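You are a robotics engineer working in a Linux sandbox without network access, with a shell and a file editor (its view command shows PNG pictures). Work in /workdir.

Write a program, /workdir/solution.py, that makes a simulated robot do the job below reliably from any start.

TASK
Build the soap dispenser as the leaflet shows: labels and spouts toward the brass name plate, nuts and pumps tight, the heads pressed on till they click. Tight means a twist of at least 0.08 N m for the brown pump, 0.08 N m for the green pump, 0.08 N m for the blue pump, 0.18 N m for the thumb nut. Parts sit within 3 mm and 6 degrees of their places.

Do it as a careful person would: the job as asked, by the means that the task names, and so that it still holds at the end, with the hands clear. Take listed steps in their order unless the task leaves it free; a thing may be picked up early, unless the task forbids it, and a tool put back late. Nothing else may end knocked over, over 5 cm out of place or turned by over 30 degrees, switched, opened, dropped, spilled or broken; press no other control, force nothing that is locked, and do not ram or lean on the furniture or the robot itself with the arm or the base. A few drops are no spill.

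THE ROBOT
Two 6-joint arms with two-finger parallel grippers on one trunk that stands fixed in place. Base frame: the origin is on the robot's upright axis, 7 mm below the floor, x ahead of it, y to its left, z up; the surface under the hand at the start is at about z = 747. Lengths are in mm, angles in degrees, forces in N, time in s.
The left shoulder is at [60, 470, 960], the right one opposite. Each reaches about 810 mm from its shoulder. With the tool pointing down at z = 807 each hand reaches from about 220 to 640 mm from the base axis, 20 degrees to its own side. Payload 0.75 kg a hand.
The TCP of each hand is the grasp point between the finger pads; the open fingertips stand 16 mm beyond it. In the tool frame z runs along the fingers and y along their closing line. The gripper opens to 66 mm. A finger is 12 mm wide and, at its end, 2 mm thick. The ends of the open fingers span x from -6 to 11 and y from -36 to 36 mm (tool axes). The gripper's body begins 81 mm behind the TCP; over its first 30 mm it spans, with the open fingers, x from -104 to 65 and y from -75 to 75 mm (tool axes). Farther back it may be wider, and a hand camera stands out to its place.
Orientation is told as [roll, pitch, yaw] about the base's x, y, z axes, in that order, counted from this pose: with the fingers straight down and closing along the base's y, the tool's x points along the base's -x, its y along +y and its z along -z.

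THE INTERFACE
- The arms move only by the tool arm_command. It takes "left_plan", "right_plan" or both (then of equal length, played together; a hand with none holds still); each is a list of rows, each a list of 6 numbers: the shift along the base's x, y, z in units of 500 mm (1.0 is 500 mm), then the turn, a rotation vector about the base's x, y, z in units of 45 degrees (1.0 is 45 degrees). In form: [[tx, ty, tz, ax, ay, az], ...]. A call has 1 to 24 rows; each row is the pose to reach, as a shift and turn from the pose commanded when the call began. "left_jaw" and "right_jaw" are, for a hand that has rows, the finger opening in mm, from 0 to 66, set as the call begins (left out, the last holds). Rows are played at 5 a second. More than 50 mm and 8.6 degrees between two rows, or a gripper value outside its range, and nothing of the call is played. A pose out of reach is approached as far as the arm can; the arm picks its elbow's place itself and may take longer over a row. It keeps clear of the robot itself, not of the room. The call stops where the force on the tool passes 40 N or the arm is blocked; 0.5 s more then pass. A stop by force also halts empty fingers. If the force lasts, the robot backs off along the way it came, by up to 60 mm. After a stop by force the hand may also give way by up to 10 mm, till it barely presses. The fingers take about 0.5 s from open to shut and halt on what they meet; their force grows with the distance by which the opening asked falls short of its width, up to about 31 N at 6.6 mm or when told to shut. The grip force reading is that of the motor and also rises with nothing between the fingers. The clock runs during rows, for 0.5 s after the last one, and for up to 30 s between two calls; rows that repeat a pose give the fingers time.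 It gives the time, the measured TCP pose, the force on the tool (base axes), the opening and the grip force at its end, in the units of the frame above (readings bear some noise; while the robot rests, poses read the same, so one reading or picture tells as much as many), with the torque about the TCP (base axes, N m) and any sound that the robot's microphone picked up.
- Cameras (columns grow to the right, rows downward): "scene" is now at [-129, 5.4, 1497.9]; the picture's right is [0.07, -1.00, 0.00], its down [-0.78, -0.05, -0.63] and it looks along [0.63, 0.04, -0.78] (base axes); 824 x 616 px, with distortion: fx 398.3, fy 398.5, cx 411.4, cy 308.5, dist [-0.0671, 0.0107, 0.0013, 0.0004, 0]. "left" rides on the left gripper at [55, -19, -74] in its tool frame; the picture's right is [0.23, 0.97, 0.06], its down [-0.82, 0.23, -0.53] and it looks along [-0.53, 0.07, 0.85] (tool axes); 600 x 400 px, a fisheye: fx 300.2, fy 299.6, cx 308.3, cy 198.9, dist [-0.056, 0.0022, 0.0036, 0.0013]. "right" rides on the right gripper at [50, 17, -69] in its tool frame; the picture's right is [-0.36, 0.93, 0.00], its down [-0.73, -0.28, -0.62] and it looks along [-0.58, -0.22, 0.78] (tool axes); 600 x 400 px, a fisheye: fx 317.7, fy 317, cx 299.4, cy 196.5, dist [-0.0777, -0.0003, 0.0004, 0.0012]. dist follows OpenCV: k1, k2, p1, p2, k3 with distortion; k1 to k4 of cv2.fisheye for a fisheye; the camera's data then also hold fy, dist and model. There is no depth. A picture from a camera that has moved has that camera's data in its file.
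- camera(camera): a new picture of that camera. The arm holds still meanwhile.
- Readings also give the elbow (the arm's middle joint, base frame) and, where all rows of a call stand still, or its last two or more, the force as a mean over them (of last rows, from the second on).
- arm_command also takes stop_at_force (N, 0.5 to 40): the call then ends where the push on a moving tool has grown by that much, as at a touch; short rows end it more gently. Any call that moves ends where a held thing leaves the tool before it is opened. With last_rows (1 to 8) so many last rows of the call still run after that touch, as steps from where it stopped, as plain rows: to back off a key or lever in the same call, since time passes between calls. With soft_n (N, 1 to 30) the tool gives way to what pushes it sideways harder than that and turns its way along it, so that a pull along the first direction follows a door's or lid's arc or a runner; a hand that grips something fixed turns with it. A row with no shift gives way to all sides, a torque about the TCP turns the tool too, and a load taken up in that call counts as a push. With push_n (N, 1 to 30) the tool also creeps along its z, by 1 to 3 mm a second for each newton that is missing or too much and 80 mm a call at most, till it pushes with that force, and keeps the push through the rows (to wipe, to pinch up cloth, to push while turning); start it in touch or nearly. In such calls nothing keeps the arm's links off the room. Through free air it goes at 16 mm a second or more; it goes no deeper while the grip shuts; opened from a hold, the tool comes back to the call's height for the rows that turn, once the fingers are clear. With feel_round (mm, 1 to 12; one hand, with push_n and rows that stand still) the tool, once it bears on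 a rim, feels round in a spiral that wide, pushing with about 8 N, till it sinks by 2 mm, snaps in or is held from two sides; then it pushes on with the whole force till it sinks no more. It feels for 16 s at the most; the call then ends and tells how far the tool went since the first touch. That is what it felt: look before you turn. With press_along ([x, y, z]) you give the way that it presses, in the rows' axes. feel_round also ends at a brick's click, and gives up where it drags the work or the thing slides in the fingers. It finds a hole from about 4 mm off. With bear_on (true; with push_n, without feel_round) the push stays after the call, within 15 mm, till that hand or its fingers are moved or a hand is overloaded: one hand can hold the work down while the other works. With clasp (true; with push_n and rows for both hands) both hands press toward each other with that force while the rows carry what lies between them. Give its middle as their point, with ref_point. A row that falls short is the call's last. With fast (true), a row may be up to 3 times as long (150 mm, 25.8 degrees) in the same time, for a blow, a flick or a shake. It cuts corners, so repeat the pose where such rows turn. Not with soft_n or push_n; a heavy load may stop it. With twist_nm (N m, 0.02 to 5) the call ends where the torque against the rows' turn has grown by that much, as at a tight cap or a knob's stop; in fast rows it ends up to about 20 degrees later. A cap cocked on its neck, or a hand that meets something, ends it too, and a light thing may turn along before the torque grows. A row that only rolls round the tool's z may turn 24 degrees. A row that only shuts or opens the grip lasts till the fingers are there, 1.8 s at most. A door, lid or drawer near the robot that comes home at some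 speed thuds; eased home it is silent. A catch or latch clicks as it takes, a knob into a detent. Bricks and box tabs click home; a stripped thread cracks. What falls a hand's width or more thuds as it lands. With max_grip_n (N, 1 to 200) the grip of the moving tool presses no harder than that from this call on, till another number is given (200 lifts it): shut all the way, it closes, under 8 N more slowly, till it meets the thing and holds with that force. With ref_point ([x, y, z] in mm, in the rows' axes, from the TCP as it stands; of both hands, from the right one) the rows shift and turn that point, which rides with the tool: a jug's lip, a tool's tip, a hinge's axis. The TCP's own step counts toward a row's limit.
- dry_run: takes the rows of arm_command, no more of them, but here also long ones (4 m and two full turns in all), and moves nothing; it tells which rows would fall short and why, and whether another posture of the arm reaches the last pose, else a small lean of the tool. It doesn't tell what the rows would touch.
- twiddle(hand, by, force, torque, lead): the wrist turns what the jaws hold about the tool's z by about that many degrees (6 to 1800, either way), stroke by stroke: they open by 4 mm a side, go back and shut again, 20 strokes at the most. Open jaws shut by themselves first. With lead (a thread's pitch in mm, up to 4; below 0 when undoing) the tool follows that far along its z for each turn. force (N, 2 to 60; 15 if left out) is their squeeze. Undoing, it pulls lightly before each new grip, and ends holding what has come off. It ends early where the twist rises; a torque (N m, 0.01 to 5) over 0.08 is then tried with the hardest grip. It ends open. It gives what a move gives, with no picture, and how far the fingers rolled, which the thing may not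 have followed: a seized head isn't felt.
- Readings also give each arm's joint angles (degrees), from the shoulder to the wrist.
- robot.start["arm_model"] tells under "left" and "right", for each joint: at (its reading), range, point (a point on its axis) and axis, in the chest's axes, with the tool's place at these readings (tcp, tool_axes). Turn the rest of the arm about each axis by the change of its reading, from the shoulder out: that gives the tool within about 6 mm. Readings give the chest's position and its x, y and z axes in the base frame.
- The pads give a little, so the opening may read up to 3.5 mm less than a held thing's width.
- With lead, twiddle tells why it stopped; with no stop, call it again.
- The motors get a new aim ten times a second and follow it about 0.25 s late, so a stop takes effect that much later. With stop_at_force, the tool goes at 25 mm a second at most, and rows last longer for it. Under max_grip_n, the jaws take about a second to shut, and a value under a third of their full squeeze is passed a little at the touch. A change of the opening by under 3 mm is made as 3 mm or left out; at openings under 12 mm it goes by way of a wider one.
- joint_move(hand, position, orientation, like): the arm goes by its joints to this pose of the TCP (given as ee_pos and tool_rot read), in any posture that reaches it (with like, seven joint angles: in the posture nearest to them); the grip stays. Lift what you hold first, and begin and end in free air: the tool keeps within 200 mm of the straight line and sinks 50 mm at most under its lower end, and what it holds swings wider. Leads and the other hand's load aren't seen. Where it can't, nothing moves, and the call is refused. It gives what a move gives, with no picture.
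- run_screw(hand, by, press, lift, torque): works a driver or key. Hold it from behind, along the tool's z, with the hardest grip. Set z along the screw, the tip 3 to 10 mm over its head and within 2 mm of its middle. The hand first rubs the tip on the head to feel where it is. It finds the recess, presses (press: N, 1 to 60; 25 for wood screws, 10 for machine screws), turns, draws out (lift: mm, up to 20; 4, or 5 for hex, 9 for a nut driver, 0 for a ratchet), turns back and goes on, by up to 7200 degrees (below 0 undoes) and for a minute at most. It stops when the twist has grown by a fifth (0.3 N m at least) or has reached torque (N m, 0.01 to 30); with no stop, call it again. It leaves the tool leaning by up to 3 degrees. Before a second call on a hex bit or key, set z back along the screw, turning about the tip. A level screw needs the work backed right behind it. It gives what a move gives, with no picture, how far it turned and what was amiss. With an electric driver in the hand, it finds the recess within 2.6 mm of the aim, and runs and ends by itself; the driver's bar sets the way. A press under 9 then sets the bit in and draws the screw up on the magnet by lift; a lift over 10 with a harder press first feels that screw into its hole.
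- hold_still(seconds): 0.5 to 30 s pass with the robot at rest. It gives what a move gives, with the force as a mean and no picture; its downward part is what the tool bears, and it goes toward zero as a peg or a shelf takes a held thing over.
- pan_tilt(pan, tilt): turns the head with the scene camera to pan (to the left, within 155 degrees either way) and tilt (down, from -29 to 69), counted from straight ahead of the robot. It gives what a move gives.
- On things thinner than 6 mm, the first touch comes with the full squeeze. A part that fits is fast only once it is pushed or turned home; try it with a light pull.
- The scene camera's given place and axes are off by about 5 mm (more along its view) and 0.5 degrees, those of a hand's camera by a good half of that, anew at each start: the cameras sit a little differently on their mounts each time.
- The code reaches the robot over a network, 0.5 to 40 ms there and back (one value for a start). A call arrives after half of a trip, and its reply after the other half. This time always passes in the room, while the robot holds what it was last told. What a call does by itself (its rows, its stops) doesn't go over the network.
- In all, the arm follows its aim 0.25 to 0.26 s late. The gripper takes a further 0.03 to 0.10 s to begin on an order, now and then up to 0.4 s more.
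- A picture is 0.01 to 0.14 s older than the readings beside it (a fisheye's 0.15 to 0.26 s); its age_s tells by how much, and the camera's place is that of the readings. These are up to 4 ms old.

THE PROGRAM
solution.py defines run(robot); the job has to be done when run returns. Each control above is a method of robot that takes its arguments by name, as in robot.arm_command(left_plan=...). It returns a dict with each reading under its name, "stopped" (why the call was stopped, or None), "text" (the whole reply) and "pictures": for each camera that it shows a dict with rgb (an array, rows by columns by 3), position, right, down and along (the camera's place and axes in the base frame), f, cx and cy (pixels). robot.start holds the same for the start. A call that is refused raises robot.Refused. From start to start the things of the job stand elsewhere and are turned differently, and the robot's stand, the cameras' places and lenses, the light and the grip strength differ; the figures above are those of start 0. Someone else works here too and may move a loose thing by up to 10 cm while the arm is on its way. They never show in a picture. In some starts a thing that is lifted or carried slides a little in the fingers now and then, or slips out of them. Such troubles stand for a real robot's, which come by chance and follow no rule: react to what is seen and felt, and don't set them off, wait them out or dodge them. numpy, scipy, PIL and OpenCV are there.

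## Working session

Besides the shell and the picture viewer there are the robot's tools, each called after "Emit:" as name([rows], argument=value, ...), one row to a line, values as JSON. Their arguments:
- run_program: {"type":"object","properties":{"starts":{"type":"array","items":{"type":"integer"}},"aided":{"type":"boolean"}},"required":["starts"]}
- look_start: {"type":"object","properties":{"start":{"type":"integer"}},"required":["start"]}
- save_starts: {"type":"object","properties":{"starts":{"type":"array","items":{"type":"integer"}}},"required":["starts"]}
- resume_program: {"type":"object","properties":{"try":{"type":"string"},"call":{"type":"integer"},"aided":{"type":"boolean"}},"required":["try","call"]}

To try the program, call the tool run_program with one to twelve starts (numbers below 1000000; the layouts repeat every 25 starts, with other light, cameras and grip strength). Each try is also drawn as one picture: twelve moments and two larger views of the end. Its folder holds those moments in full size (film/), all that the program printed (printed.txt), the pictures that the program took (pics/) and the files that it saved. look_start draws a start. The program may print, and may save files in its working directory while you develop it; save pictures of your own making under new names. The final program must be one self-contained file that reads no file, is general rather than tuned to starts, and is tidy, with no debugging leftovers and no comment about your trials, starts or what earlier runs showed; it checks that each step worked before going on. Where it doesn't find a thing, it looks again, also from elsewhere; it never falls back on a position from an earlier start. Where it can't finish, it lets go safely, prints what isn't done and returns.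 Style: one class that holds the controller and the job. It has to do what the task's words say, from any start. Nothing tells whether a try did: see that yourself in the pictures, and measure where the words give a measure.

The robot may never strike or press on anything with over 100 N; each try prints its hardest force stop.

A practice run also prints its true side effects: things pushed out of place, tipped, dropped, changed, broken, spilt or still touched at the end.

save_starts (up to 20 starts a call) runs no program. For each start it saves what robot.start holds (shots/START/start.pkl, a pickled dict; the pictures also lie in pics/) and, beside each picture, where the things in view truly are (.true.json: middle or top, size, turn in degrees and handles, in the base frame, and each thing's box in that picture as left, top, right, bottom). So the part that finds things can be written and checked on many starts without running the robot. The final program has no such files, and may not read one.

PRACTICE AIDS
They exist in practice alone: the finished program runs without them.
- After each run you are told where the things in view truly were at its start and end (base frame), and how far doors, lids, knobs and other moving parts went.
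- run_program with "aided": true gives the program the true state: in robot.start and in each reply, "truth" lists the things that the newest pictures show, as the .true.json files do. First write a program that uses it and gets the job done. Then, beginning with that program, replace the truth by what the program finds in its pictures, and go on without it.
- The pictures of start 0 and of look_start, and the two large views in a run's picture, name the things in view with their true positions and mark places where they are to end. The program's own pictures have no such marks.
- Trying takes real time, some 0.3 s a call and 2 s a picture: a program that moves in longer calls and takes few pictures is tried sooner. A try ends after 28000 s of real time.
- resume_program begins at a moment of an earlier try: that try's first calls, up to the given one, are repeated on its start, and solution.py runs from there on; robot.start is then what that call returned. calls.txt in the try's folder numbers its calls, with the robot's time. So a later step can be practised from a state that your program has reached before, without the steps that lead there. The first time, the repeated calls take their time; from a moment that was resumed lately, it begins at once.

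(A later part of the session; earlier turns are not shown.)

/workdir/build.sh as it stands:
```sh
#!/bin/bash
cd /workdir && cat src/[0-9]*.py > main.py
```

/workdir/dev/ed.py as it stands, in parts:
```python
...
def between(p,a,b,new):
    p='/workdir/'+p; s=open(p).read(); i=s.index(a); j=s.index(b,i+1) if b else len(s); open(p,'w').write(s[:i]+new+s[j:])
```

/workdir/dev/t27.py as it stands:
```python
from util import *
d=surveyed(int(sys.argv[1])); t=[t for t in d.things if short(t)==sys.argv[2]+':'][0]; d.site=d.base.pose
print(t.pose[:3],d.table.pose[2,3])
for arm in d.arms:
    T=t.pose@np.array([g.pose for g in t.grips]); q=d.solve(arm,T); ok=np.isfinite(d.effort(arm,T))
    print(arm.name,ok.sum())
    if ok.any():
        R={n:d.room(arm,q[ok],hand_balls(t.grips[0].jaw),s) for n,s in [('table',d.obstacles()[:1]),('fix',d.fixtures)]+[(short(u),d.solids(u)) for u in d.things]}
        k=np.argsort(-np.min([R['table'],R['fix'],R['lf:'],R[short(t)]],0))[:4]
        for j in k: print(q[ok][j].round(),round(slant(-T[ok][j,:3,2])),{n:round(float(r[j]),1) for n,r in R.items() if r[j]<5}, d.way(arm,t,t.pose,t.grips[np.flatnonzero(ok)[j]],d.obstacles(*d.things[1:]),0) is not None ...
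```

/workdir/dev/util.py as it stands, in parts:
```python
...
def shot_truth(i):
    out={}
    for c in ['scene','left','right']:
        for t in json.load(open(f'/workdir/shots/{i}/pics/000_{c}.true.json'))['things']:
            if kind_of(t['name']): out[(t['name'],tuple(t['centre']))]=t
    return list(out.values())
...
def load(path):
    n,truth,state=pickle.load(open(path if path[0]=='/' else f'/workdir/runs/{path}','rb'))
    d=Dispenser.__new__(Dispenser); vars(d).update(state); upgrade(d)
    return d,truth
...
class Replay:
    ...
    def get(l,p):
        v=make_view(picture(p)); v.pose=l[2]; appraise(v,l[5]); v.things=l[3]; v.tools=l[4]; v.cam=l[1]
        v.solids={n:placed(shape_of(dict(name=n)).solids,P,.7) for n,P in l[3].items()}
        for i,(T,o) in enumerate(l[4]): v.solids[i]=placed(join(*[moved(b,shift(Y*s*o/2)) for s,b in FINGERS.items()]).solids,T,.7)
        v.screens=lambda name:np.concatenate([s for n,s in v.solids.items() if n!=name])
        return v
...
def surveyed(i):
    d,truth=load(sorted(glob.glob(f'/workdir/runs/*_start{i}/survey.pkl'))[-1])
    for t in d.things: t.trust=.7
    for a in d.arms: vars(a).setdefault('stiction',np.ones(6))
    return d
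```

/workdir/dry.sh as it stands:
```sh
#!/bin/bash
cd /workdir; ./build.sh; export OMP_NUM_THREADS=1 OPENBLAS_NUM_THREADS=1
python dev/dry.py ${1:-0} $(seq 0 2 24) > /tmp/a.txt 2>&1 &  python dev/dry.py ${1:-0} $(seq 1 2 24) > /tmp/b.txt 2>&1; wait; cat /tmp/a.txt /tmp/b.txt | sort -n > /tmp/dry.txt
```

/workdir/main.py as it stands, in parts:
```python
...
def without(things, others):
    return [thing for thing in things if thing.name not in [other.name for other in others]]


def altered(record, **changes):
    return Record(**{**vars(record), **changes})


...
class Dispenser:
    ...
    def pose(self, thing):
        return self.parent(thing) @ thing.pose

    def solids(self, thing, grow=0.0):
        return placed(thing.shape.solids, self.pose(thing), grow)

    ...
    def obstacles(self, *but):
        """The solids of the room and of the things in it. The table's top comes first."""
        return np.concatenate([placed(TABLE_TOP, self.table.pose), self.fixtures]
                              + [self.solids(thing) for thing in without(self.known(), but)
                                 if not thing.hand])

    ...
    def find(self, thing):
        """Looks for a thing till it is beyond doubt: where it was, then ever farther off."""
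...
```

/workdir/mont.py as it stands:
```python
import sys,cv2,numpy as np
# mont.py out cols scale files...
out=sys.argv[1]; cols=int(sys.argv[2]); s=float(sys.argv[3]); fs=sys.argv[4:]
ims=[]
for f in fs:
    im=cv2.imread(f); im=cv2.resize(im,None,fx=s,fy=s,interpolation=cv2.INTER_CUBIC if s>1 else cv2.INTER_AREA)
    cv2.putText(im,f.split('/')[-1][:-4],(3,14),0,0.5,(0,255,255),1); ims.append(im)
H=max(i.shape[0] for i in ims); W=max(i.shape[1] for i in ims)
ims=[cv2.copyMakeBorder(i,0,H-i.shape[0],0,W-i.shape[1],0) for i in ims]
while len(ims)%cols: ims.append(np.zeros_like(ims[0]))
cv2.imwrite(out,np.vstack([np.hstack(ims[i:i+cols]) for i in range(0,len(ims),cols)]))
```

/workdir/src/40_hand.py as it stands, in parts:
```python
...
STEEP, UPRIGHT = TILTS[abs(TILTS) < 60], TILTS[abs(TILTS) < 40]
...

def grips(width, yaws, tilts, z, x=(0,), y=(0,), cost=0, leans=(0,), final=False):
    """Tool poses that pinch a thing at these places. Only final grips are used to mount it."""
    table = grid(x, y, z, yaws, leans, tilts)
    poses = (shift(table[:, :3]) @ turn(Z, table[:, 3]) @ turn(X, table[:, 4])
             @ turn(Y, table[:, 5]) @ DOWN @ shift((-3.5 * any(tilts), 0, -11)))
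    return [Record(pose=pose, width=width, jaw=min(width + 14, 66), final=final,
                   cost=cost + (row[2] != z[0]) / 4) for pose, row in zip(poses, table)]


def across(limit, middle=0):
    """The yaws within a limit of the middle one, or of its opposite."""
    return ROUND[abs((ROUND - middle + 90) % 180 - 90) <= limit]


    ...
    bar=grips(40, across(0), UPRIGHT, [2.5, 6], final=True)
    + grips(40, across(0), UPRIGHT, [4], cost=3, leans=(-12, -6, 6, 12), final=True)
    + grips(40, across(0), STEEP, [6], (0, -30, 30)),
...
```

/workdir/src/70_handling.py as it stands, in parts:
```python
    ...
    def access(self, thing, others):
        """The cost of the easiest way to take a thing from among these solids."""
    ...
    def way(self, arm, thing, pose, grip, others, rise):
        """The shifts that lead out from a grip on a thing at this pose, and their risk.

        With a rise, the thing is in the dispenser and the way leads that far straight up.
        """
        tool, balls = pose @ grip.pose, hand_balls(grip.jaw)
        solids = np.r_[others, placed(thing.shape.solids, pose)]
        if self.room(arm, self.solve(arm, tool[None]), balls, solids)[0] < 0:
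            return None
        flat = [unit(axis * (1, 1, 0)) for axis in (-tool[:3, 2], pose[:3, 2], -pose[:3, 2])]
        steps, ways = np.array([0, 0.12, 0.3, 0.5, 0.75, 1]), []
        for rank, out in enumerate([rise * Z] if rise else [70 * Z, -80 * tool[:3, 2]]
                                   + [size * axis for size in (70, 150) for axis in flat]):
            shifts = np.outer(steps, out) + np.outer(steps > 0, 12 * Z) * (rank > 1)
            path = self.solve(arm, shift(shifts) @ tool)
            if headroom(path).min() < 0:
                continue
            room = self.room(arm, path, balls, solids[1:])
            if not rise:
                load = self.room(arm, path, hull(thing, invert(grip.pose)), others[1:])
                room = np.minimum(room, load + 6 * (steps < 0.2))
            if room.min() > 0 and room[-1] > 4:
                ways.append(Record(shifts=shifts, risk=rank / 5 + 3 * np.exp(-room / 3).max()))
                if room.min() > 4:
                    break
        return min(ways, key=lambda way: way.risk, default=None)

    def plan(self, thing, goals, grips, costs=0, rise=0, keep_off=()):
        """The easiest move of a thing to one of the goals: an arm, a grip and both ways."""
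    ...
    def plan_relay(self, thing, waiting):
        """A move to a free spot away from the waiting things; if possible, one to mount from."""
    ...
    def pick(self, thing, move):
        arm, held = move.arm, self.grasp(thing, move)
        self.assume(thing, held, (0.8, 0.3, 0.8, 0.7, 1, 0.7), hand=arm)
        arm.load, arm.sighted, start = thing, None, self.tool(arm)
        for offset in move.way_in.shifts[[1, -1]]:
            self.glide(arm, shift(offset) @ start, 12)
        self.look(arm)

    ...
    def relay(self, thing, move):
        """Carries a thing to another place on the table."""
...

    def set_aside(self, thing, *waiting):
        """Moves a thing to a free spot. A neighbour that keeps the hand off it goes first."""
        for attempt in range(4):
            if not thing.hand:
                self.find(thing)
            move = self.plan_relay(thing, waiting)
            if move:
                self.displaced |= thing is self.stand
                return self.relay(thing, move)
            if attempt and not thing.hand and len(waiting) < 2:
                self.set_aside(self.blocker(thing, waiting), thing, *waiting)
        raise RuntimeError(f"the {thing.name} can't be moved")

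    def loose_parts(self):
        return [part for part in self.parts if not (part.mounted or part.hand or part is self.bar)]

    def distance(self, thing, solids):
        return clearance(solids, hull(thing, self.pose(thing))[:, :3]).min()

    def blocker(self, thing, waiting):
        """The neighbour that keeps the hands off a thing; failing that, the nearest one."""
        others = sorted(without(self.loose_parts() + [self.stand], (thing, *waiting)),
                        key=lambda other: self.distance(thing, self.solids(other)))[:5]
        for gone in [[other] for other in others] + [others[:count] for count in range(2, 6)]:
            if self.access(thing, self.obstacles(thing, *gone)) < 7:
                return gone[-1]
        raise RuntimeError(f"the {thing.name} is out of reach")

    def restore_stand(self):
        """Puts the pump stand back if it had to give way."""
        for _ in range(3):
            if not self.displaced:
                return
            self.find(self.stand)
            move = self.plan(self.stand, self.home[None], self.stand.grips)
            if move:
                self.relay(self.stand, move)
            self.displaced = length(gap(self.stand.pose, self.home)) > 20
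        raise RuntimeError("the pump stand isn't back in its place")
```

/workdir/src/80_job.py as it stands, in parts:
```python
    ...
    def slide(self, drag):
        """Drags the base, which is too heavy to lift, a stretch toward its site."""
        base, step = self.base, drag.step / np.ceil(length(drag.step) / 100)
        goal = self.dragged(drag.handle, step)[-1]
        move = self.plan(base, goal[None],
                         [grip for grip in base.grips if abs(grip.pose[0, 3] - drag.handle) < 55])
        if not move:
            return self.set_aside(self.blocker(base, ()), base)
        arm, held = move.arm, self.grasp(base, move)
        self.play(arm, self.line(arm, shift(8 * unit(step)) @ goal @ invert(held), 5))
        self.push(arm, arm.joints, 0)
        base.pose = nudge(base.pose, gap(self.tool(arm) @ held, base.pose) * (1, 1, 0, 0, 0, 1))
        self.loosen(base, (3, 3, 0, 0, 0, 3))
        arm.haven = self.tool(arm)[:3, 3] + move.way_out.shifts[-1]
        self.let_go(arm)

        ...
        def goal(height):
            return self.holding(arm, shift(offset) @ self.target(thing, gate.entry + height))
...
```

```bash
cd /workdir && ./e <<'E'
sub('src/40_hand.py',"grips(40, across(0), UPRIGHT, [4], cost=3, leans=(-12, -6, 6, 12), final=True)","grips(40, across(0), UPRIGHT[::2], [4], (0, -20, 20), cost=3, leans=(-16, -8, 8, 16),\n            final=True)")
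E
time ./dry.sh; cat /tmp/dry.txt
```

```text
0 OK cpu 8 moves 17 rows 3044 site-116[0 0]0.4 st:r2.4 2N:r3.4 st:r1.0 rB:l1.1 gB:l0.7 bB:l1.1 bar:l1.8 1N:r3.0 2N:l3.1 rP:r3.8 gP:r3.5 bP:r4.7 bP:r2.8 rH:l0.9 gH:r2.5 gH:l1.1 bH:r2.5
1 FAIL cpu 39 moves 2 rows 153 site0[-120  -45]3.4 1N:r1.8 gP:r14.9 TROUBLE(no free way for the right hand) TROUBLE(no free way for the right hand) TROUBLE(no free way for the right hand) TROUBLE(no free way for the right hand) TROUBLE(no free way for the right hand) TROUBLE(no free way for the right hand) TROUBLE(no free way for the right hand) TROUBLE(no free way for the right hand) TROUBLE(no free way for the right hand) TROUBLE(no free way for
2 OK cpu 12 moves 20 rows 3272 site-116[-15  90]2.8 st:r3.6 bP:r6.2 st:r2.5 base:l1.4 site-116[0 0]0.8 rB:l3.9 rB:l0.7 gB:l0.7 bB:l0.8 bar:l2.0 1N:r1.9 2N:r2.5 2N:l3.2 rP:r7.8 rP:r3.4 gP:r3.6 bP:r3.1 rH:r1.9 rH:l1.4 gH:r2.1 bH:r1.0
3 OK cpu 15 moves 19 rows 2880 site-116[ 30 165]2.9 base:l0.8 site116[-60  15]1.8 base:l1.1 site-116[0 0]0.2 rB:l0.9 gB:l0.6 bB:l0.8 bar:l2.1 1N:l1.6 2N:r2.9 2N:l1.9 rP:r4.9 rP:l3.7 gP:l6.2 bP:r5.8 bP:l4.4 rH:r1.9 rH:l0.8 gH:l1.0 bH:r1.8 bH:l1.1
4 OK cpu 10 moves 17 rows 2879 site-116[-15 -30]2.5 st:r2.8 rP:r4.9 bH:r3.7 st:r1.0 base:r0.9 site116[0 0]0.5 rB:l0.9 gB:l0.8 bB:l0.8 bar:l1.5 1N:r1.7 2N:l2.0 rP:r3.2 gP:r8.1 bP:r3.8 rH:r0.9 gH:r0.9 bH:l1.5
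5 OK cpu 12 moves 17 rows 2893 site0[-75  30]2.7 1N:l2.0 rP:r12.3 base:r1.3 site-116[0 0]0.8 rB:l0.8 gB:l0.8 bB:l1.8 bB:l0.9 bar:l1.7 1N:l1.5 2N:l4.0 rP:r3.5 gP:r6.9 bP:r3.8 rH:r5.9 rH:r2.5 gH:l2.5 bH:r2.9
6 OK cpu 17 moves 21 rows 3206 site116[-60  90]2.4 rP:r11.6 st:r2.1 bP:r5.1 st:r0.9 base:r1.0 site116[-30  45]1.9 base:r1.1 site116[0 0]0.1 rB:l0.9 gB:l0.7 bB:l0.8 bar:l1.8 1N:r2.9 2N:l1.8 rP:l4.2 gP:r4.6 gP:l4.6 bP:r4.4 rH:l1.1 gH:r2.0 gH:l1.0 bH:r2.1 bH:l1.3
7 OK cpu 15 moves 18 rows 2808 site0[ -30 -105]5.8 gP:r6.3 base:r1.6 site0[-15 -30]4.2 base:r1.1 site-116[0 0]2.3 rB:r0.8 gB:l2.8 gB:r0.9 bB:l2.6 bB:r0.9 bar:l3.3 bar:r2.1 1N:r1.6 2N:r2.3 rP:r3.9 gP:r4.1 bP:r3.9 rH:r0.9 gH:r0.8 bH:r0.9
8 OK cpu 19 moves 20 rows 3089 site0[-60 195]4.3 rB:l1.7 base:r1.5 site0[-30 120]2.6 base:l1.5 site0[-15  60]1.9 base:l1.0 site0[0 0]0.1 rB:l0.8 gB:l0.7 bB:l0.7 bar:l1.6 1N:r3.0 2N:r2.6 2N:l3.2 rP:r3.6 gP:r5.1 gP:l6.4 bP:r5.2 bP:l3.5 rH:l1.6 gH:r2.5 gH:l1.3 bH:l0.8
9 OK cpu 14 moves 18 rows 2998 site116[ -60 -120]3.5 rP:l4.0 base:l0.8 site-116[-15  60]1.9 2N:l2.9 base:l1.0 site-116[0 0]0.1 rB:l0.8 gB:l0.7 bB:l0.7 bar:l1.8 1N:l3.3 2N:l1.7 rP:l3.0 gP:r4.9 bP:r8.6 bP:r3.6 rH:r2.9 rH:l1.7 gH:l0.8 bH:l1.3
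10 FAIL cpu 87 moves 0 rows 24 TROUBLE(there is no place within reach for the base) TROUBLE(there is no place within reach for the base) TROUBLE(there is no place within reach for the base) TROUBLE(there is no place within reach for the base) TROUBLE(there is no place within reach for the base) TROUBLE(there is no place within reach for the base) TROUBLE(there is no place within reach for the base)
11 OK cpu 16 moves 19 rows 2783 site0[-30  15]4.8 2N:r1.4 base:r1.0 site-116[0 0]2.3 rB:r1.3 gB:l3.0 gB:r1.3 bB:l3.5 bB:r1.0 bar:l5.3 bar:r4.3 1N:r3.6 2N:r1.5 gP:r4.4 rP:r4.1 rP:r3.6 gP:r3.3 bP:r3.6 rH:r1.5 gH:r2.0 bH:r1.0
12 OK cpu 15 moves 24 rows 3582 site0[-90  90]4.6 gB:l1.8 st:r2.4 rP:r4.0 rH:r8.6 bH:l2.1 st:r1.1 base:l2.2 site0[-30  45]1.9 base:l1.2 site116[0 0]0.1 rB:l0.9 gB:l0.8 bB:l0.8 bar:l1.9 1N:r2.3 2N:r3.5 2N:l3.8 rP:r4.5 rP:l4.3 gP:l4.8 gP:l3.3 bP:r4.0 rH:l1.9 gH:r3.8 gH:l1.2 bH:l0.7
13 OK cpu 12 moves 18 rows 2929 site116[-120   30]2.9 st:r6.0 rP:r6.0 st:r4.7 base:l1.8 site116[-45  15]2.2 base:l0.9 site0[0 0]0.1 rB:l0.8 gB:l0.8 bB:l0.8 bar:l1.5 1N:r1.7 2N:r5.7 rP:r3.1 gP:r5.0 gP:r3.1 bP:r3.8 rH:r1.0 gH:r1.4 bH:r2.4
14 OK cpu 10 moves 19 rows 3208 site116[-90  45]2.9 st:r2.5 rP:r6.2 gB:l2.5 gP:l6.5 bP:r4.5 st:r1.0 base:l1.4 site-116[0 0]0.9 rB:l1.0 gB:l0.8 bB:l0.9 bar:l1.8 1N:l1.9 2N:r4.0 rP:l3.4 gP:l3.1 bP:r3.0 rH:l2.3 gH:l0.8 bH:l2.8
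15 OK cpu 13 moves 17 rows 2774 site0[-165   30]3.6 base:r1.9 site0[-45  45]2.2 base:l1.4 site-116[0 0]0.2 rB:l0.7 gB:l1.8 gB:l0.8 bB:l0.9 bar:l1.6 1N:l4.5 2N:r5.5 2N:l4.4 rP:r3.6 gP:r3.6 bP:r6.7 rH:r1.0 gH:r1.6 bH:r2.8 bH:l2.7
16 OK cpu 11 moves 21 rows 3276 site-116[-75  30]2.7 rP:r6.3 st:r2.9 gP:r4.0 st:r0.9 base:l1.4 site-116[0 0]0.8 rB:l4.1 rB:l0.7 gB:l1.8 bB:l2.8 bB:l0.9 bar:l1.8 1N:r2.4 2N:l3.4 rP:r3.5 gP:r3.1 bP:r4.3 bP:r2.9 rH:r2.9 rH:l2.0 gH:r2.5 bH:r1.0
17 OK cpu 17 moves 20 rows 3137 site-116[ 90 225]4.8 gB:l1.6 base:l1.0 site116[-30  90]3.4 rP:l5.6 rH:l2.0 base:r1.0 site-116[0 0]0.3 rB:l1.0 gB:l0.7 bB:l0.8 bar:l1.7 1N:r2.4 2N:r2.8 2N:l3.4 rP:l2.7 gP:r3.6 bP:r5.9 bP:r5.7 rH:l0.6 gH:r3.3 gH:l1.4 bH:r3.3
18 FAIL cpu 36 moves 1 rows 112 site-116[-75 -90]4.8 bP:r15.6 TROUBLE(no free way for the right hand) TROUBLE(no free way for the right hand) TROUBLE(no free way for the right hand) TROUBLE(no free way for the right hand) TROUBLE(no free way for the right hand) TROUBLE(no free way for the right hand) TROUBLE(no free way for the right hand) TROUBLE(no free way for the right hand) TROUBLE(no free way for the right hand) TROUBLE(no free way for the ri
19 OK cpu 13 moves 20 rows 2974 site116[-150  -60]4.0 st:r2.0 gP:r3.7 st:r1.0 base:r1.8 site0[-30 -30]2.9 rP:r6.7 base:r1.0 site-116[0 0]0.2 rB:l1.0 gB:l1.1 bB:l3.4 bB:r1.6 bar:l2.1 1N:r3.4 2N:r1.6 rP:r2.9 gP:r5.4 bP:r4.3 rH:r1.0 gH:l5.9 gH:l0.8 bH:l2.3
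20 OK cpu 8 moves 14 rows 2258 site116[-75  45]2.7 bH:l1.7 base:l1.4 site-116[0 0]0.2 rB:l0.9 gB:l0.7 bB:l0.8 bar:l2.2 1N:r3.1 2N:l3.2 rP:l3.9 gP:r3.7 bP:l3.4 rH:l1.3 gH:l1.0 bH:l0.7
21 OK cpu 12 moves 17 rows 2832 site0[-150  -30]2.8 st:r6.4 rP:r11.9 st:r5.2 base:l1.6 site0[-60 -15]2.0 base:l1.2 site-116[0 0]0.2 rB:l1.0 gB:l0.9 bB:l1.4 bar:l1.6 1N:r1.7 2N:r2.9 rP:r3.0 gP:r3.4 bP:r5.3 rH:r0.9 gH:r0.7 bH:r1.7
22 OK cpu 19 moves 23 rows 3162 site-116[-210    0]7.0 st:r3.6 rP:r7.2 gP:r6.6 rH:r2.7 st:r2.4 base:l3.8 site-116[-105 -150]4.7 base:l1.8 site-116[-60 -90]3.2 base:r1.6 site-116[-15 -30]3.0 base:r1.0 site116[0 0]0.4 rB:l2.7 gB:l1.2 bB:l0.8 bar:l2.0 1N:l1.5 2N:r1.7 rP:r3.4 gP:r5.3 bP:r3.7 bP:r2.7 rH:r0.6 gH:l4.5 gH:l1.0 bH:r0.9
23 OK cpu 19 moves 23 rows 3386 site116[ 15 285]7.2 rB:l1.5 bB:l1.7 base:r2.1 site116[ 15 195]4.0 base:l1.8 site-116[15 90]3.0 base:l0.8 site-116[0 0]0.2 rB:l0.8 gB:l2.3 bB:l0.7 bar:l1.7 1N:r1.8 1N:l1.9 2N:r2.1 2N:l2.0 rP:r5.0 rP:l3.5 gP:r7.1 gP:l4.2 bP:r4.5 bP:l4.2 rH:r1.9 rH:l0.9 gH:l1.2 bH:l2.8
24 OK cpu 14 moves 16 rows 2581 site-116[ -30 -150]4.9 rH:r2.0 base:r1.8 site-116[-15 -60]3.1 base:r1.1 site-116[0 0]1.1 rB:l3.1 rB:r1.3 gB:l4.3 bB:l1.9 bar:l2.8 1N:l1.7 2N:r1.8 rP:r4.3 gP:r4.0 bP:r3.0 rH:r0.6 gH:r0.8 bH:r0.6
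real	4m29.077s
user	7m35.405s
sys	0m6.569s
```

```bash
cd /workdir && ./e <<'E'
between('src/70_handling.py','    def set_aside','    def loose_parts','''    def set_aside(self, thing, *waiting):
        """Moves a thing to a free spot. A neighbour that keeps the hand off it goes first."""
        for _ in range(6):
            if not thing.hand:
                self.find(thing)
            blocker = not thing.hand and len(waiting) < 2 and self.blocker(thing, waiting)
            if blocker:
                self.set_aside(blocker, thing, *waiting)
            elif move := self.plan_relay(thing, waiting):
                self.displaced |= thing is self.stand
                return self.relay(thing, move)
        raise RuntimeError(f"the {thing.name} can't be moved")

''')
between('src/70_handling.py','    def blocker','    def restore_stand','''    def blocker(self, thing, waiting):
        """The neighbour that keeps the hands off a thing, if there is one."""
        others = sorted(without(self.loose_parts() + [self.stand], (thing, *waiting)),
                        key=lambda other: self.distance(thing, self.solids(other)))[:5]
        cost = min(self.access(thing, self.obstacles(thing)), 15)
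        for gone in [[other] for other in others] + [others[:count] for count in range(2, 6)]:
            if cost > 3.5 and gone and self.access(thing, self.obstacles(thing, *gone)) < cost - 2.5:
                return gone[-1]
        return None

''')
sub('src/80_job.py','''            return self.set_aside(self.blocker(base, ()), base)
''','''            blocker = self.blocker(altered(base, grips=grips), ())
            if not blocker:
                raise RuntimeError("no hand gets at the base")
            return self.set_aside(blocker, base)
''')
sub('src/80_job.py','''        move = self.plan(base, goal[None],
                         [grip for grip in base.grips if abs(grip.pose[0, 3] - drag.handle) < 55])
''','''        grips = [grip for grip in base.grips if abs(grip.pose[0, 3] - drag.handle) < 55]
        move = self.plan(base, goal[None], grips)
''')
sub('src/70_handling.py','''            shifts = np.outer(steps, out) + np.outer(steps > 0, 12 * Z) * (rank > 1)
''','''            shifts = np.outer(steps, out)
            if rank > 1:
                shifts = shifts[[0, 1, 2, 3, 5, 5]] + np.outer((0, 12, 12, 12, 12, 60), Z)
''')
sub('src/70_handling.py','move.way_in.shifts[[1, -1]]','move.way_in.shifts[[1, -2, -1]]')
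E
./build.sh; python dev/t27.py 10 bar; python - <<'E'
import sys; sys.path.insert(0,'/workdir/dev')
from util import *
for t in shot_truth(10):
    if 'bar' in t['name']: print({k:v for k,v in t.items() if k!='box'})
d=surveyed(10); print(d.arms[0].root.pose[:3,3], d.arms[0].shoulder[:3,3])
E
ls runs/026_start10/o | head -30
```

```text
[[  0.2    0.98  -0.   230.51]
 [ -0.98   0.2   -0.   298.08]
 [  0.     0.     1.   748.85]] 734.7251083281092
left 140
[-42.  28. 126. -14.  30.  48.] 8 {'fix': -1.0} False
[ -41.   27.  127.  -15.   30. -130.] 8 {'fix': -1.0} False
[ -46.   33.  119.    2.   46. -149.] 20 {'fix': -2.3} False
[ -48.   35.  115.    1.   48. -150.] 20 {'fix': -2.3} False
right 0
{'name': 'lock bar', 'centre': [237.0, 299.0, 754.0], 'size': [264.0, 40.0, 6.0], 'yaw': -79.0, 'tilt': 0, 'foot_top_z': [751.0, 757.0]}
[ 59.12 467.   961.07] [ 60.  470.  959.9]
0004.jpg
0007.jpg
0010.jpg
0013.jpg
0015.jpg
0019.jpg
0023.jpg
0027.jpg
0029.jpg
0032.jpg
0035.jpg
0037.jpg
0040.jpg
0044.jpg
```

```bash
cd /workdir && ./e <<'E'
sub('src/40_hand.py',"leans=(-16, -8, 8, 16),\n            final=True)","leans=(-12, -6, 6, 12),\n            play=8, final=True)")
sub('src/40_hand.py',"leans=(0,), final=False):","leans=(0,), play=14, final=False):")
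sub('src/40_hand.py',"min(width + 14, 66)","min(width + play, 66)")
E
./build.sh;  export OMP_NUM_THREADS=1; (python dev/dry.py 0 10 5 & python dev/dry.py 0 1 18; wait)
```

```text
10 OK cpu 11 moves 17 rows 2904 site0[-60  75]2.3 base:l1.1 site-116[0 0]0.2 rB:l0.7 gB:l0.8 bB:l0.8 bar:l9.3 1N:r1.9 2N:r3.4 2N:l3.9 rP:l5.0 rP:l3.0 gP:r5.9 bP:r4.1 rH:r2.8 rH:l1.7 gH:r2.5 gH:r4.1 bH:l4.0
1 OK cpu 19 moves 19 rows 2924 site0[-120  -45]3.4 1N:r1.8 st:r3.5 gP:r5.7 TROUBLE(no free way for the right hand) TROUBLE(no free way for the right hand) site0[-120  -45]2.4 st:r2.0 base:l1.1 site0[-45 -15]1.7 base:l0.9 site-116[0 0]0.1 rB:l0.7 gB:l0.7 bB:l0.9 bar:l1.5 1N:r1.9 2N:l4.3 rP:r4.0 gP:r3.2 bP:r3.4 rH:r2.5 gH:l1.4 bH:l6.7 bH:l1.1
5 OK cpu 12 moves 19 rows 3104 site0[-75  30]2.7 1N:l2.0 st:r3.1 rP:r3.5 st:r1.1 base:r1.3 site116[0 0]0.7 rB:l0.8 gB:l0.8 bB:l1.9 bB:l0.9 bar:l1.7 1N:l1.5 2N:l3.9 rP:r3.6 gP:r6.9 bP:r3.8 rH:r8.0 rH:r2.6 gH:l2.3 bH:r2.9
18 OK cpu 13 moves 18 rows 2922 site-116[-75 -90]4.8 st:r2.8 bP:r4.4 st:r1.0 base:l1.0 site-116[-30 -45]3.8 base:l0.8 site-116[0 0]1.6 rB:r1.0 gB:l3.6 bB:l6.1 bB:r0.9 bar:l3.4 1N:r1.9 2N:r2.1 rP:r4.5 gP:r3.9 bP:r4.3 rH:r2.1 gH:r2.6 bH:r1.1
```

```bash
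cd /workdir && grep -h -E "jump|slid" runs/034_*/dev.txt | tr -s ' ' | cut -c1-110 | awk '{k=$2" "$3" "$4; c[k]++; if (c[k]<=4) print} END {for (k in c) print k, c[k]}' | head -110
```

```text
[31] jump leaflet [52.08 -0.27 1.02 0.26 0.14 1.63 1.25]
[67] jump second nut [45.8 2.22 0.97 3.39 -0.6 0.13 4.35]
[79] slid second nut 5.4
[150] jump green bottle [28.55 -0.68 2.29 1.36 0.8 0.51 -0.39]
[171] jump green bottle [51.34 -1.74 -9.49 1.87 0.84 2.59 3.79]
[41] jump brown bottle [31.89 -0.76 2.26 1.12 1.48 0.56 -0.23]
[46] jump brown bottle [33.29 -0.9 -1.89 -1.22 -1.04 0.55 -0.21]
[161] slid blue bottle 14.1
[224] jump lock bar [81.85 -0.03 0.02 -3.95 3.66 1.33 0.02]
[272] jump green bottle [30.79 5.51 2.82 1.55 1.31 -0.19 0.02]
[317] jump green bottle [ 54.65 -10.04 0.03 -0.14 -3.28 -1.52 1.35]
[340] jump lock bar [30.08 -0.82 -0.7 -4.49 3.2 0.67 -0.56]
[369] jump lock bar [84.6 -0.31 5.65 1.85 4.6 2. 1.97]
[374] jump lock bar [22.2 -6.93 -2.66 2.93 -2.34 -1.03 -0.54]
[542] jump brown bottle [25.96 2.79 -5.16 -0.12 1.46 0.81 -9.92]
[551] jump brown bottle [111.33 -5.34 6.52 2.82 -5.96 -2.88 4.38]
[28] jump leaflet [65.73 -0.41 -0.83 0.25 -0.71 2.32 1.18]
[39] jump leaflet [45.44 -2.21 -3.82 0.3 -0.04 -1.09 -2.01]
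[92] jump brown pump [40.17 1.59 -2.61 -0.89 -1.75 -0.07 -3.84]
[126] jump green pump [49.94 0.44 -0.51 5.11 -2.81 -1.27 0.23]
[141] jump green pump [30.55 16.13 5.89 3.59 -0.32 0.25 0.46]
[195] jump blue bottle [20.31 -1.77 -0.5 -2.4 0.17 0.41 -0.23]
[195] jump green pump [26.29 -3.67 -1.49 -1.28 -0.62 0. -1.02]
Trouble: the brown bottle has slid in the fingers
Trouble: the brown bottle has slid in the fingers
Trouble: the brown bottle has slid in the fingers
[334] jump leaflet [48.15 0.03 -0.15 0.03 -0.72 -0.1 3.34]
[403] slid first nut 3.2
[403] jump leaflet [34.5 -0.49 -1.18 -0.72 1.41 -0.04 0.22]
Trouble: the first nut has slid in the fingers
[444] jump base [51.2 -4. 0.36 1.65 0.58 3.42 -0.93]
[456] slid first nut 2.6
Trouble: the first nut has slid in the fingers
[460] jump base [21.02 0.64 -0.11 -0.64 -0.01 -2.51 0.44]
[13] jump brown head [ 32.17 1.78 -0.83 -0.42 -0.67 -0.6 -24.76]
[149] jump blue bottle [37.91 0.48 -0.35 0.69 -2.06 -0.74 0.1 ]
[153] jump blue bottle [40.97 0.17 -1.23 -0.99 1.4 1.06 0.12]
[295] jump first nut [20.38 -2.94 0.18 -0.45 -0.42 0.2 12.63]
[378] jump base [27.57 -2.15 0.86 -0.61 -0.28 -0.07 0.87]
[416] jump second nut [21.16 -2.94 -1.52 0.2 0.91 0.42 -0.6 ]
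[425] jump base [36.96 -1.97 -0.41 -0.07 -0.01 0.05 -0.96]
[425] jump second nut [34.91 2.54 1.3 0.55 1.33 2.6 9.85]
[518] jump base [20.74 -0.13 0.71 0.67 1.13 -1.03 -0.59]
[518] jump brown pump [23.62 2.69 1.64 0.95 -0.73 2. 2.15]
[551] jump blue bottle [31.98 -0.65 -0.28 0.46 -0.95 1.32 -0.26]
[563] jump green pump [420.16 2.4 -12.84 1.23 0.51 -0.62 -6.18]
[640] jump leaflet [31.67 2.36 -4.31 0.67 -1.69 0.18 -2.31]
[743] jump brown head [56.02 -0.22 -0.42 2.26 -0.67 -1.14 5.75]
[745] jump pump stand [20.33 0.77 0.02 -0.18 0.3 -0.81 0.59]
[772] jump leaflet [20.8 -1.18 1.68 1.85 0.6 -0.17 0.97]
[20] jump leaflet [47.84 -7.56 -6.16 0.39 0.62 1.89 -0.68]
[243] slid lock bar 4.4
[315] jump first nut [25.49 -4.3 -2.34 1.06 0. 0.92 -2.16]
[315] jump base [36.36 -2.87 -2. 0.85 0.36 -0.72 0.98]
[323] jump base [56.86 -2.46 -0.53 -0.47 -0.1 0.58 1.71]
[332] jump base [44.85 -1.4 0.01 -0.37 0.02 0.15 1.48]
[341] jump base [25.43 -0.8 -0.05 -0. 0.21 0.04 1.1 ]
[443] slid second nut 10.3
[443] jump first nut [26.09 -1.84 -4.57 -1.71 -0.04 -0.33 0.01]
Trouble: the second nut has slid in the fingers
jump leaflet [20.8 1
jump brown head 2
jump base [25.43 1
jump base [27.57 1
jump base [36.36 1
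jump first nut 3
slid lock bar 1
the brown bottle 3
jump green pump 4
jump leaflet [65.73 1
slid second nut 2
jump base [20.74 1
jump base [51.2 1
the first nut 2
jump base [56.86 1
jump leaflet [34.5 1
jump leaflet [48.15 1
jump second nut 3
jump lock bar 17
jump brown bottle 15
jump green bottle 12
jump base [44.85 1
jump base [36.96 1
jump blue bottle 4
the second nut 1
jump leaflet [47.84 1
jump base [21.02 1
jump pump stand 1
jump leaflet [31.67 1
slid first nut 2
jump brown pump 2
jump leaflet [45.44 1
slid blue bottle 1
jump leaflet [52.08 1
```

```bash
cd /workdir && cat > dev/moves.py <<'E'
from util import *
# moves.py run name : truth changes over time
log=pickle.load(open(f'/workdir/runs/{sys.argv[1]}/log.pkl','rb')); last={}
a,b=(map(int,sys.argv[3:5]) if len(sys.argv)>3 else (0,1e9))
for n,nm,k,o in log:
    if nm!='camera' or not a<=n<=b: continue
    for t in o.get('truth',[]):
        if sys.argv[2] in t['name']:
            v=(tuple(int(x) for x in t['centre']),int(t['yaw']),t['tilt'])
            if v not in last.setdefault(t['name'],[])[-2:]: print(n,t['name'][:6],*v,end=' | '); last[t['name']].append(v)
print()
E
python dev/moves.py 034_start20 base; python dev/moves.py 034_start3 base; ./lg 034_start20 286 345
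```

```text
5 dispen (418, 103, 798) -60 0 | 59 dispen (394, 135, 798) -62 0 | 73 dispen (370, 162, 798) -63 0 | 276 dispen (368, 163, 798) -62 0 | 340 dispen (367, 163, 798) -62 0 | 406 dispen (366, 162, 798) -62 0 | 416 dispen (365, 162, 798) -63 0 | 432 dispen (365, 161, 798) -63 0 | 439 dispen (364, 161, 798) -63 0 | 458 dispen (362, 160, 798) -64 0 | 531 dispen (365, 161, 798) -64 0 | 
4 dispen (519, 157, 792) -46 0 | 65 dispen (500, 209, 792) -47 0 | 78 dispen (487, 266, 792) -51 0 | 93 dispen (485, 300, 792) -54 0 | 301 dispen (483, 299, 792) -53 0 | 315 dispen (482, 299, 792) -53 0 | 323 dispen (480, 298, 792) -51 0 | 332 dispen (478, 297, 792) -51 0 | 341 dispen (476, 297, 792) -50 0 | 443 dispen (478, 286, 800) -51 4 | 461 dispen (410, 259, 792) -85 0 | 
[287] left base:76 bar:12 rB:45 1N:61
[292] stroke 5.7 157.8 False [-0.65 -0.06 5.7 -0.17 1.01 2.21] 24.6
[295] jump first nut [20.38 -2.94 0.18 -0.45 -0.42 0.2 12.63]
[295] left base:82 rB:55 1N:55
Trouble: the first nut isn't where it was
[295] TROUBLE confirm < tighten < install
[295] checkpoint trouble295
[302] left base:79 bar:46 rB:48 1N:71
[305] left base:82 bar:5 rB:55 1N:73
[308] stroke 4.8 158.0 False [-0.6 -0.34 4.81 0.83 1.37 22.23] 25.2
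[311] left base:84 bar:15 rB:53 1N:54
[315] stroke 4.4 157.2 False [-0.96 -0.47 4.37 1.71 2.12 22.46] 24.6
[318] left base:81 bar:15 rB:54 1N:49
[323] stroke 3.4 157.9 False [-0.85 -0.49 3.43 1.71 2.13 22.47] 24.9
[326] left base:73 rB:47 1N:51
[332] arm_command stopped: stopped in row 23 (left hand): the torque grew by the amount asked
[332] stroke 1.9 134.3 True [-1.24 -0.38 1.91 1.33 3.03 24.68] 24.6
[337] twists [ 7 165 267 258 373] 138.3
[340] jump lock bar [32.97 -0.65 1. 1.33 0.27 -0.92 1.24]
[340] left base:42 bar:69 rB:72 gB:73 bB:70 rP:54 bP:43 gH:71 bH:62 1N:79
[340] seated first nut [-1.7 0.06 1.49 0.29 2.54 24.55] 79 79
[340] truly [ 0.06 -2.2 0.43 0. 0. ]
[340] BEGIN second nut t 571.0
[340] checkpoint 2N
[340] move second nut left 2.4 [515. 270. 735.73] 26 26.9 [ 0. 0. 70.]
[343] left lf:88 st:56 gP:38 rH:85 2N:47
```

```bash
cd /workdir && python dev/moves.py 034_start0 'green bottle'; python dev/moves.py 034_start14 'brown bottle'; python dev/moves.py 034_start11 'lock bar' ; grep -h -E "stopped:|Trouble|heard" runs/034_start{0,11,14}/dev.txt | cut -c1-140 | uniq | head -50; ls runs/034_start0 runs/034_start0/film; ls runs/034_start0/o | tr '\n' ' '
```

```text
4 green  (421, 290, 808) -147 0 | 163 green  (344, 305, 775) 159 86 | 
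4 brown  (524, 345, 800) 85 0 | 50 brown  (524, 345, 870) 85 0 | 52 brown  (488, 510, 873) 152 1 | 57 brown  (488, 509, 800) 151 0 | 200 brown  (488, 509, 872) 152 0 | 203 brown  (496, 283, 949) -99 0 | 205 brown  (497, 280, 857) -99 0 | 208 brown  (497, 461, 870) -158 0 | 214 brown  (497, 461, 800) -157 0 | 227 brown  (499, 461, 870) -157 0 | 229 brown  (496, 282, 946) -98 1 | 231 brown  (496, 282, 855) -99 0 | 235 brown  (482, 493, 867) 128 0 | 240 brown  (485, 491, 800) 128 0 | 251 brown  (484, 491, 870) 128 0 | 254 brown  (494, 281, 948) -99 1 | 256 brown  (497, 281, 855) -99 0 | 260 brown  (482, 477, 869) 139 0 | 265 brown  (486, 476, 800) 139 0 | 277 brown  (485, 476, 871) 139 0 | 280 brown  (494, 281, 948) -99 1 | 282 brown  (497, 281, 856) -99 0 | 284 brown  (495, 281, 846) -99 0 | 286 brown  (496, 281, 841) -99 0 | 288 brown  (495, 281, 829) -99 0 | 292 brown  (496, 281, 812) -99 0 | 442 brown  (496, 280, 812) -100 0 | 
4 lock b (394, 188, 763) -104 0 | 194 lock b (394, 189, 833) -104 0 | 196 lock b (364, 12, 819) -173 0 | 201 lock b (368, 12, 749) -174 0 | 216 lock b (367, 11, 819) -174 0 | 224 lock b (338, -230, 759) 93 176 | 604 lock b (348, -227, 749) 90 180 | 
Trouble: the second nut isn't where it was
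[156] arm_command stopped: stopped in row 6 (left hand): the held thing left the tool; the commanded pose is now the measured one
Trouble: the left arm was stopped: stopped in row 6 (left hand): the held thing left the tool; the commanded pose is now the measured one
Trouble: the front of the green bottle can't be made out
[218] arm_command stopped: stopped in row 9 (right hand): the held thing left the tool; the commanded pose is now the measured one
Trouble: the right arm was stopped: stopped in row 9 (right hand): the held thing left the tool; the commanded pose is now the measured one
Trouble: the second nut can't be moved
Trouble: the second nut isn't where it was
Trouble: the second nut can't be moved
Trouble: the second nut isn't where it was
[596] arm_command stopped: stopped in row 3 (right hand): the force on the tool passed its limit at 40 N (the readings are from after the st
Trouble: the right arm was stopped: stopped in row 3 (right hand): the force on the tool passed its limit at 40 N (the readings are from aft
Trouble: the grip missed the lock bar
Trouble: the brown bottle has slid in the fingers
Trouble: the first nut has slid in the fingers
Trouble: the first nut can't be moved
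runs/034_start0:
calls.txt
dev.txt
film
film.png
gB.pkl
log.pkl
looks.pkl
o
pics
printed.txt
rB.pkl
solution.py
start.pkl
trouble156.pkl
trouble171.pkl
trouble175.pkl
trouble179.pkl
trouble183.pkl
trouble187.pkl
trouble191.pkl
trouble59.pkl

runs/034_start0/film:
00_0s.png
01_14s.png
02_44s.png
03_63s.png
04_83s.png
05_107s.png
06_128s.png
07_164s.png
08_195s.png
09_232s.png
10_280s.png
11_306s.png
0004.jpg 0007.jpg 0010.jpg 0012.jpg 0015.jpg 0017.jpg 0020.jpg 0025.jpg 0027.jpg 0029.jpg 0031.jpg 0034.jpg 0037.jpg 0040.jpg 0042.jpg 0047.jpg 0049.jpg 0055.jpg 0057.jpg 0059.jpg 0064.jpg 0067.jpg 0077.jpg 0079.jpg 0086.jpg 0089.jpg 0092.jpg 0101.jpg 0103.jpg 0111.jpg 0116.jpg 0118.jpg 0121.jpg 0126.jpg 0129.jpg 0132.jpg 0134.jpg 0136.jpg 0138.jpg 0140.jpg 0142.jpg 0144.jpg 0148.jpg 0150.jpg 0152.jpg 0163.jpg 0166.jpg 0169.jpg 0171.jpg 0197.jpg 
```

```bash
cd /workdir && grep -c "left the tool" runs/034_*/dev.txt; python mont.py v/a.png 3 0.6 runs/034_start0/o/{0152,0163,0169}.jpg runs/034_start11/o/0224.jpg runs/034_start14/o/{0205,0403}.jpg; grep -h -E "stopped:|Trouble" runs/034_start{3,24}/dev.txt | cut -c1-140 | uniq | head; python - <<'E'
import pickle
log=pickle.load(open('/workdir/runs/034_start0/log.pkl','rb'))
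for n,nm,k,o in log:
    if n in (156,157): print(o['text'][:900])
E
```

```text
runs/034_start0/dev.txt:2
runs/034_start11/dev.txt:2
runs/034_start14/dev.txt:0
runs/034_start20/dev.txt:0
runs/034_start24/dev.txt:0
runs/034_start3/dev.txt:6
[170] arm_command stopped: stopped in row 6 (left hand): the held thing left the tool; the commanded pose is now the measured one
Trouble: the left arm was stopped: stopped in row 6 (left hand): the held thing left the tool; the commanded pose is now the measured one
[354] arm_command stopped: stopped in row 22 (left hand): the torque grew by the amount asked; the commanded pose is now the measured one
[373] arm_command stopped: stopped in row 6 (right hand): the held thing left the tool; the commanded pose is now the measured one
Trouble: the right arm was stopped: stopped in row 6 (right hand): the held thing left the tool; the commanded pose is now the measured one
[438] arm_command stopped: stopped in row 5 (left hand): the force on the tool passed its limit at 40 N (the readings are from after the sto
Trouble: the second nut has slid in the fingers
[445] arm_command stopped: stopped in row 4 (left hand): the force on the tool passed its limit at 40 N (the readings are from after the sto
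Trouble: the left arm was stopped: stopped in row 4 (left hand): the force on the tool passed its limit at 40 N (the readings are from after
[446] arm_command stopped: stopped in row 3 (left hand): the force on the tool passed its limit at 40 N (the readings are from after the sto
t: 239.8
left_ee_pos: [416.8, 291.0, 896.0]
left_tool_rot: [-0.8, -1.3, -144.0]
left_force: [1.3, -1.6, 1.7]
left_wrist_torque: [0.11, 0.21, 0.02]
left_opening: 0.0
left_grasp_force: 24.5
left_joint angles: [26.2, 15.5, 0.0, 101.9, 0.8, 64.0, -118.2]
left_elbow: [183.1, 409.1, 1233.1]
right_ee_pos: [259.4, -522.8, 1063.5]
right_tool_rot: [-0.4, -0.2, -0.5]
right_force: [0.4, -0.6, -0.2]
right_wrist_torque: [0.13, 0.0, 0.0]
right_opening: 61.5
right_grasp_force: 0.0
right_joint angles: [-14.4, -29.2, 0.0, 116.9, -0.4, 92.1, -14.0]
right_elbow: [-31.9, -446.0, 1251.0]
left joints allow a turn about the tool's z of: [50.0, -290.0]
chest position: [-0.2, 0.1, 960.1]
chest axes: [[1.0, 0.0, 0.0], [0.0, 1.0, 0.0], [0.0, 0.0, 1.0]]
head pan, tilt: [0.1, 51.9]
stopped in row 6 (left hand): the held thing left the tool; the commanded pose is now the measured one
t: 241.1
left_ee_pos: [417.2, 290.8, 896.2]
left_tool_rot: [-0.7, -1.3, -144.0]
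left_force: [-0.1, 0.6, -3.4]
left_mean force: [-0.43, 0.52, -3.71]
left_wrist_torque: [-0.06, -0.06, -0.06]
left_opening: 0.0
left_grasp_force: 23.7
left_joint angles: [26.2, 15.5, 0.0, 101.8, 0.8, 63.9, -118.2]
left_elbow: [183.1, 409.1, 1233.1]
right_ee_pos: [259.4, -522.8, 1063.5]
right_tool_rot: [-0.4, -0.2, -0.5]
right_force: [0.8, -0.9, 0.9]
right_mean force: [1.01, -0.94, 0.73]
right_wrist_torque: [0.1, 0.05, 0.01]
right_opening: 61.5
right_grasp_force: 0.1
right_joint angles: [-14.4, -29.2, 0.0, 116.9, -0.4, 92.1, -14.0]
right_elbow: [-31.9, -446.0, 1251.0]
left joints allow a turn about the tool's z of: [50.0, -290.0]
chest position: [-0.2, 0.1, 960.1]
chest axes: [[1.0, 0.0, 0.0], [0.0, 1.0, 0.0], [0.0, 0.0, 1.0]]
head pan, tilt: [0.1, 51.9]
```

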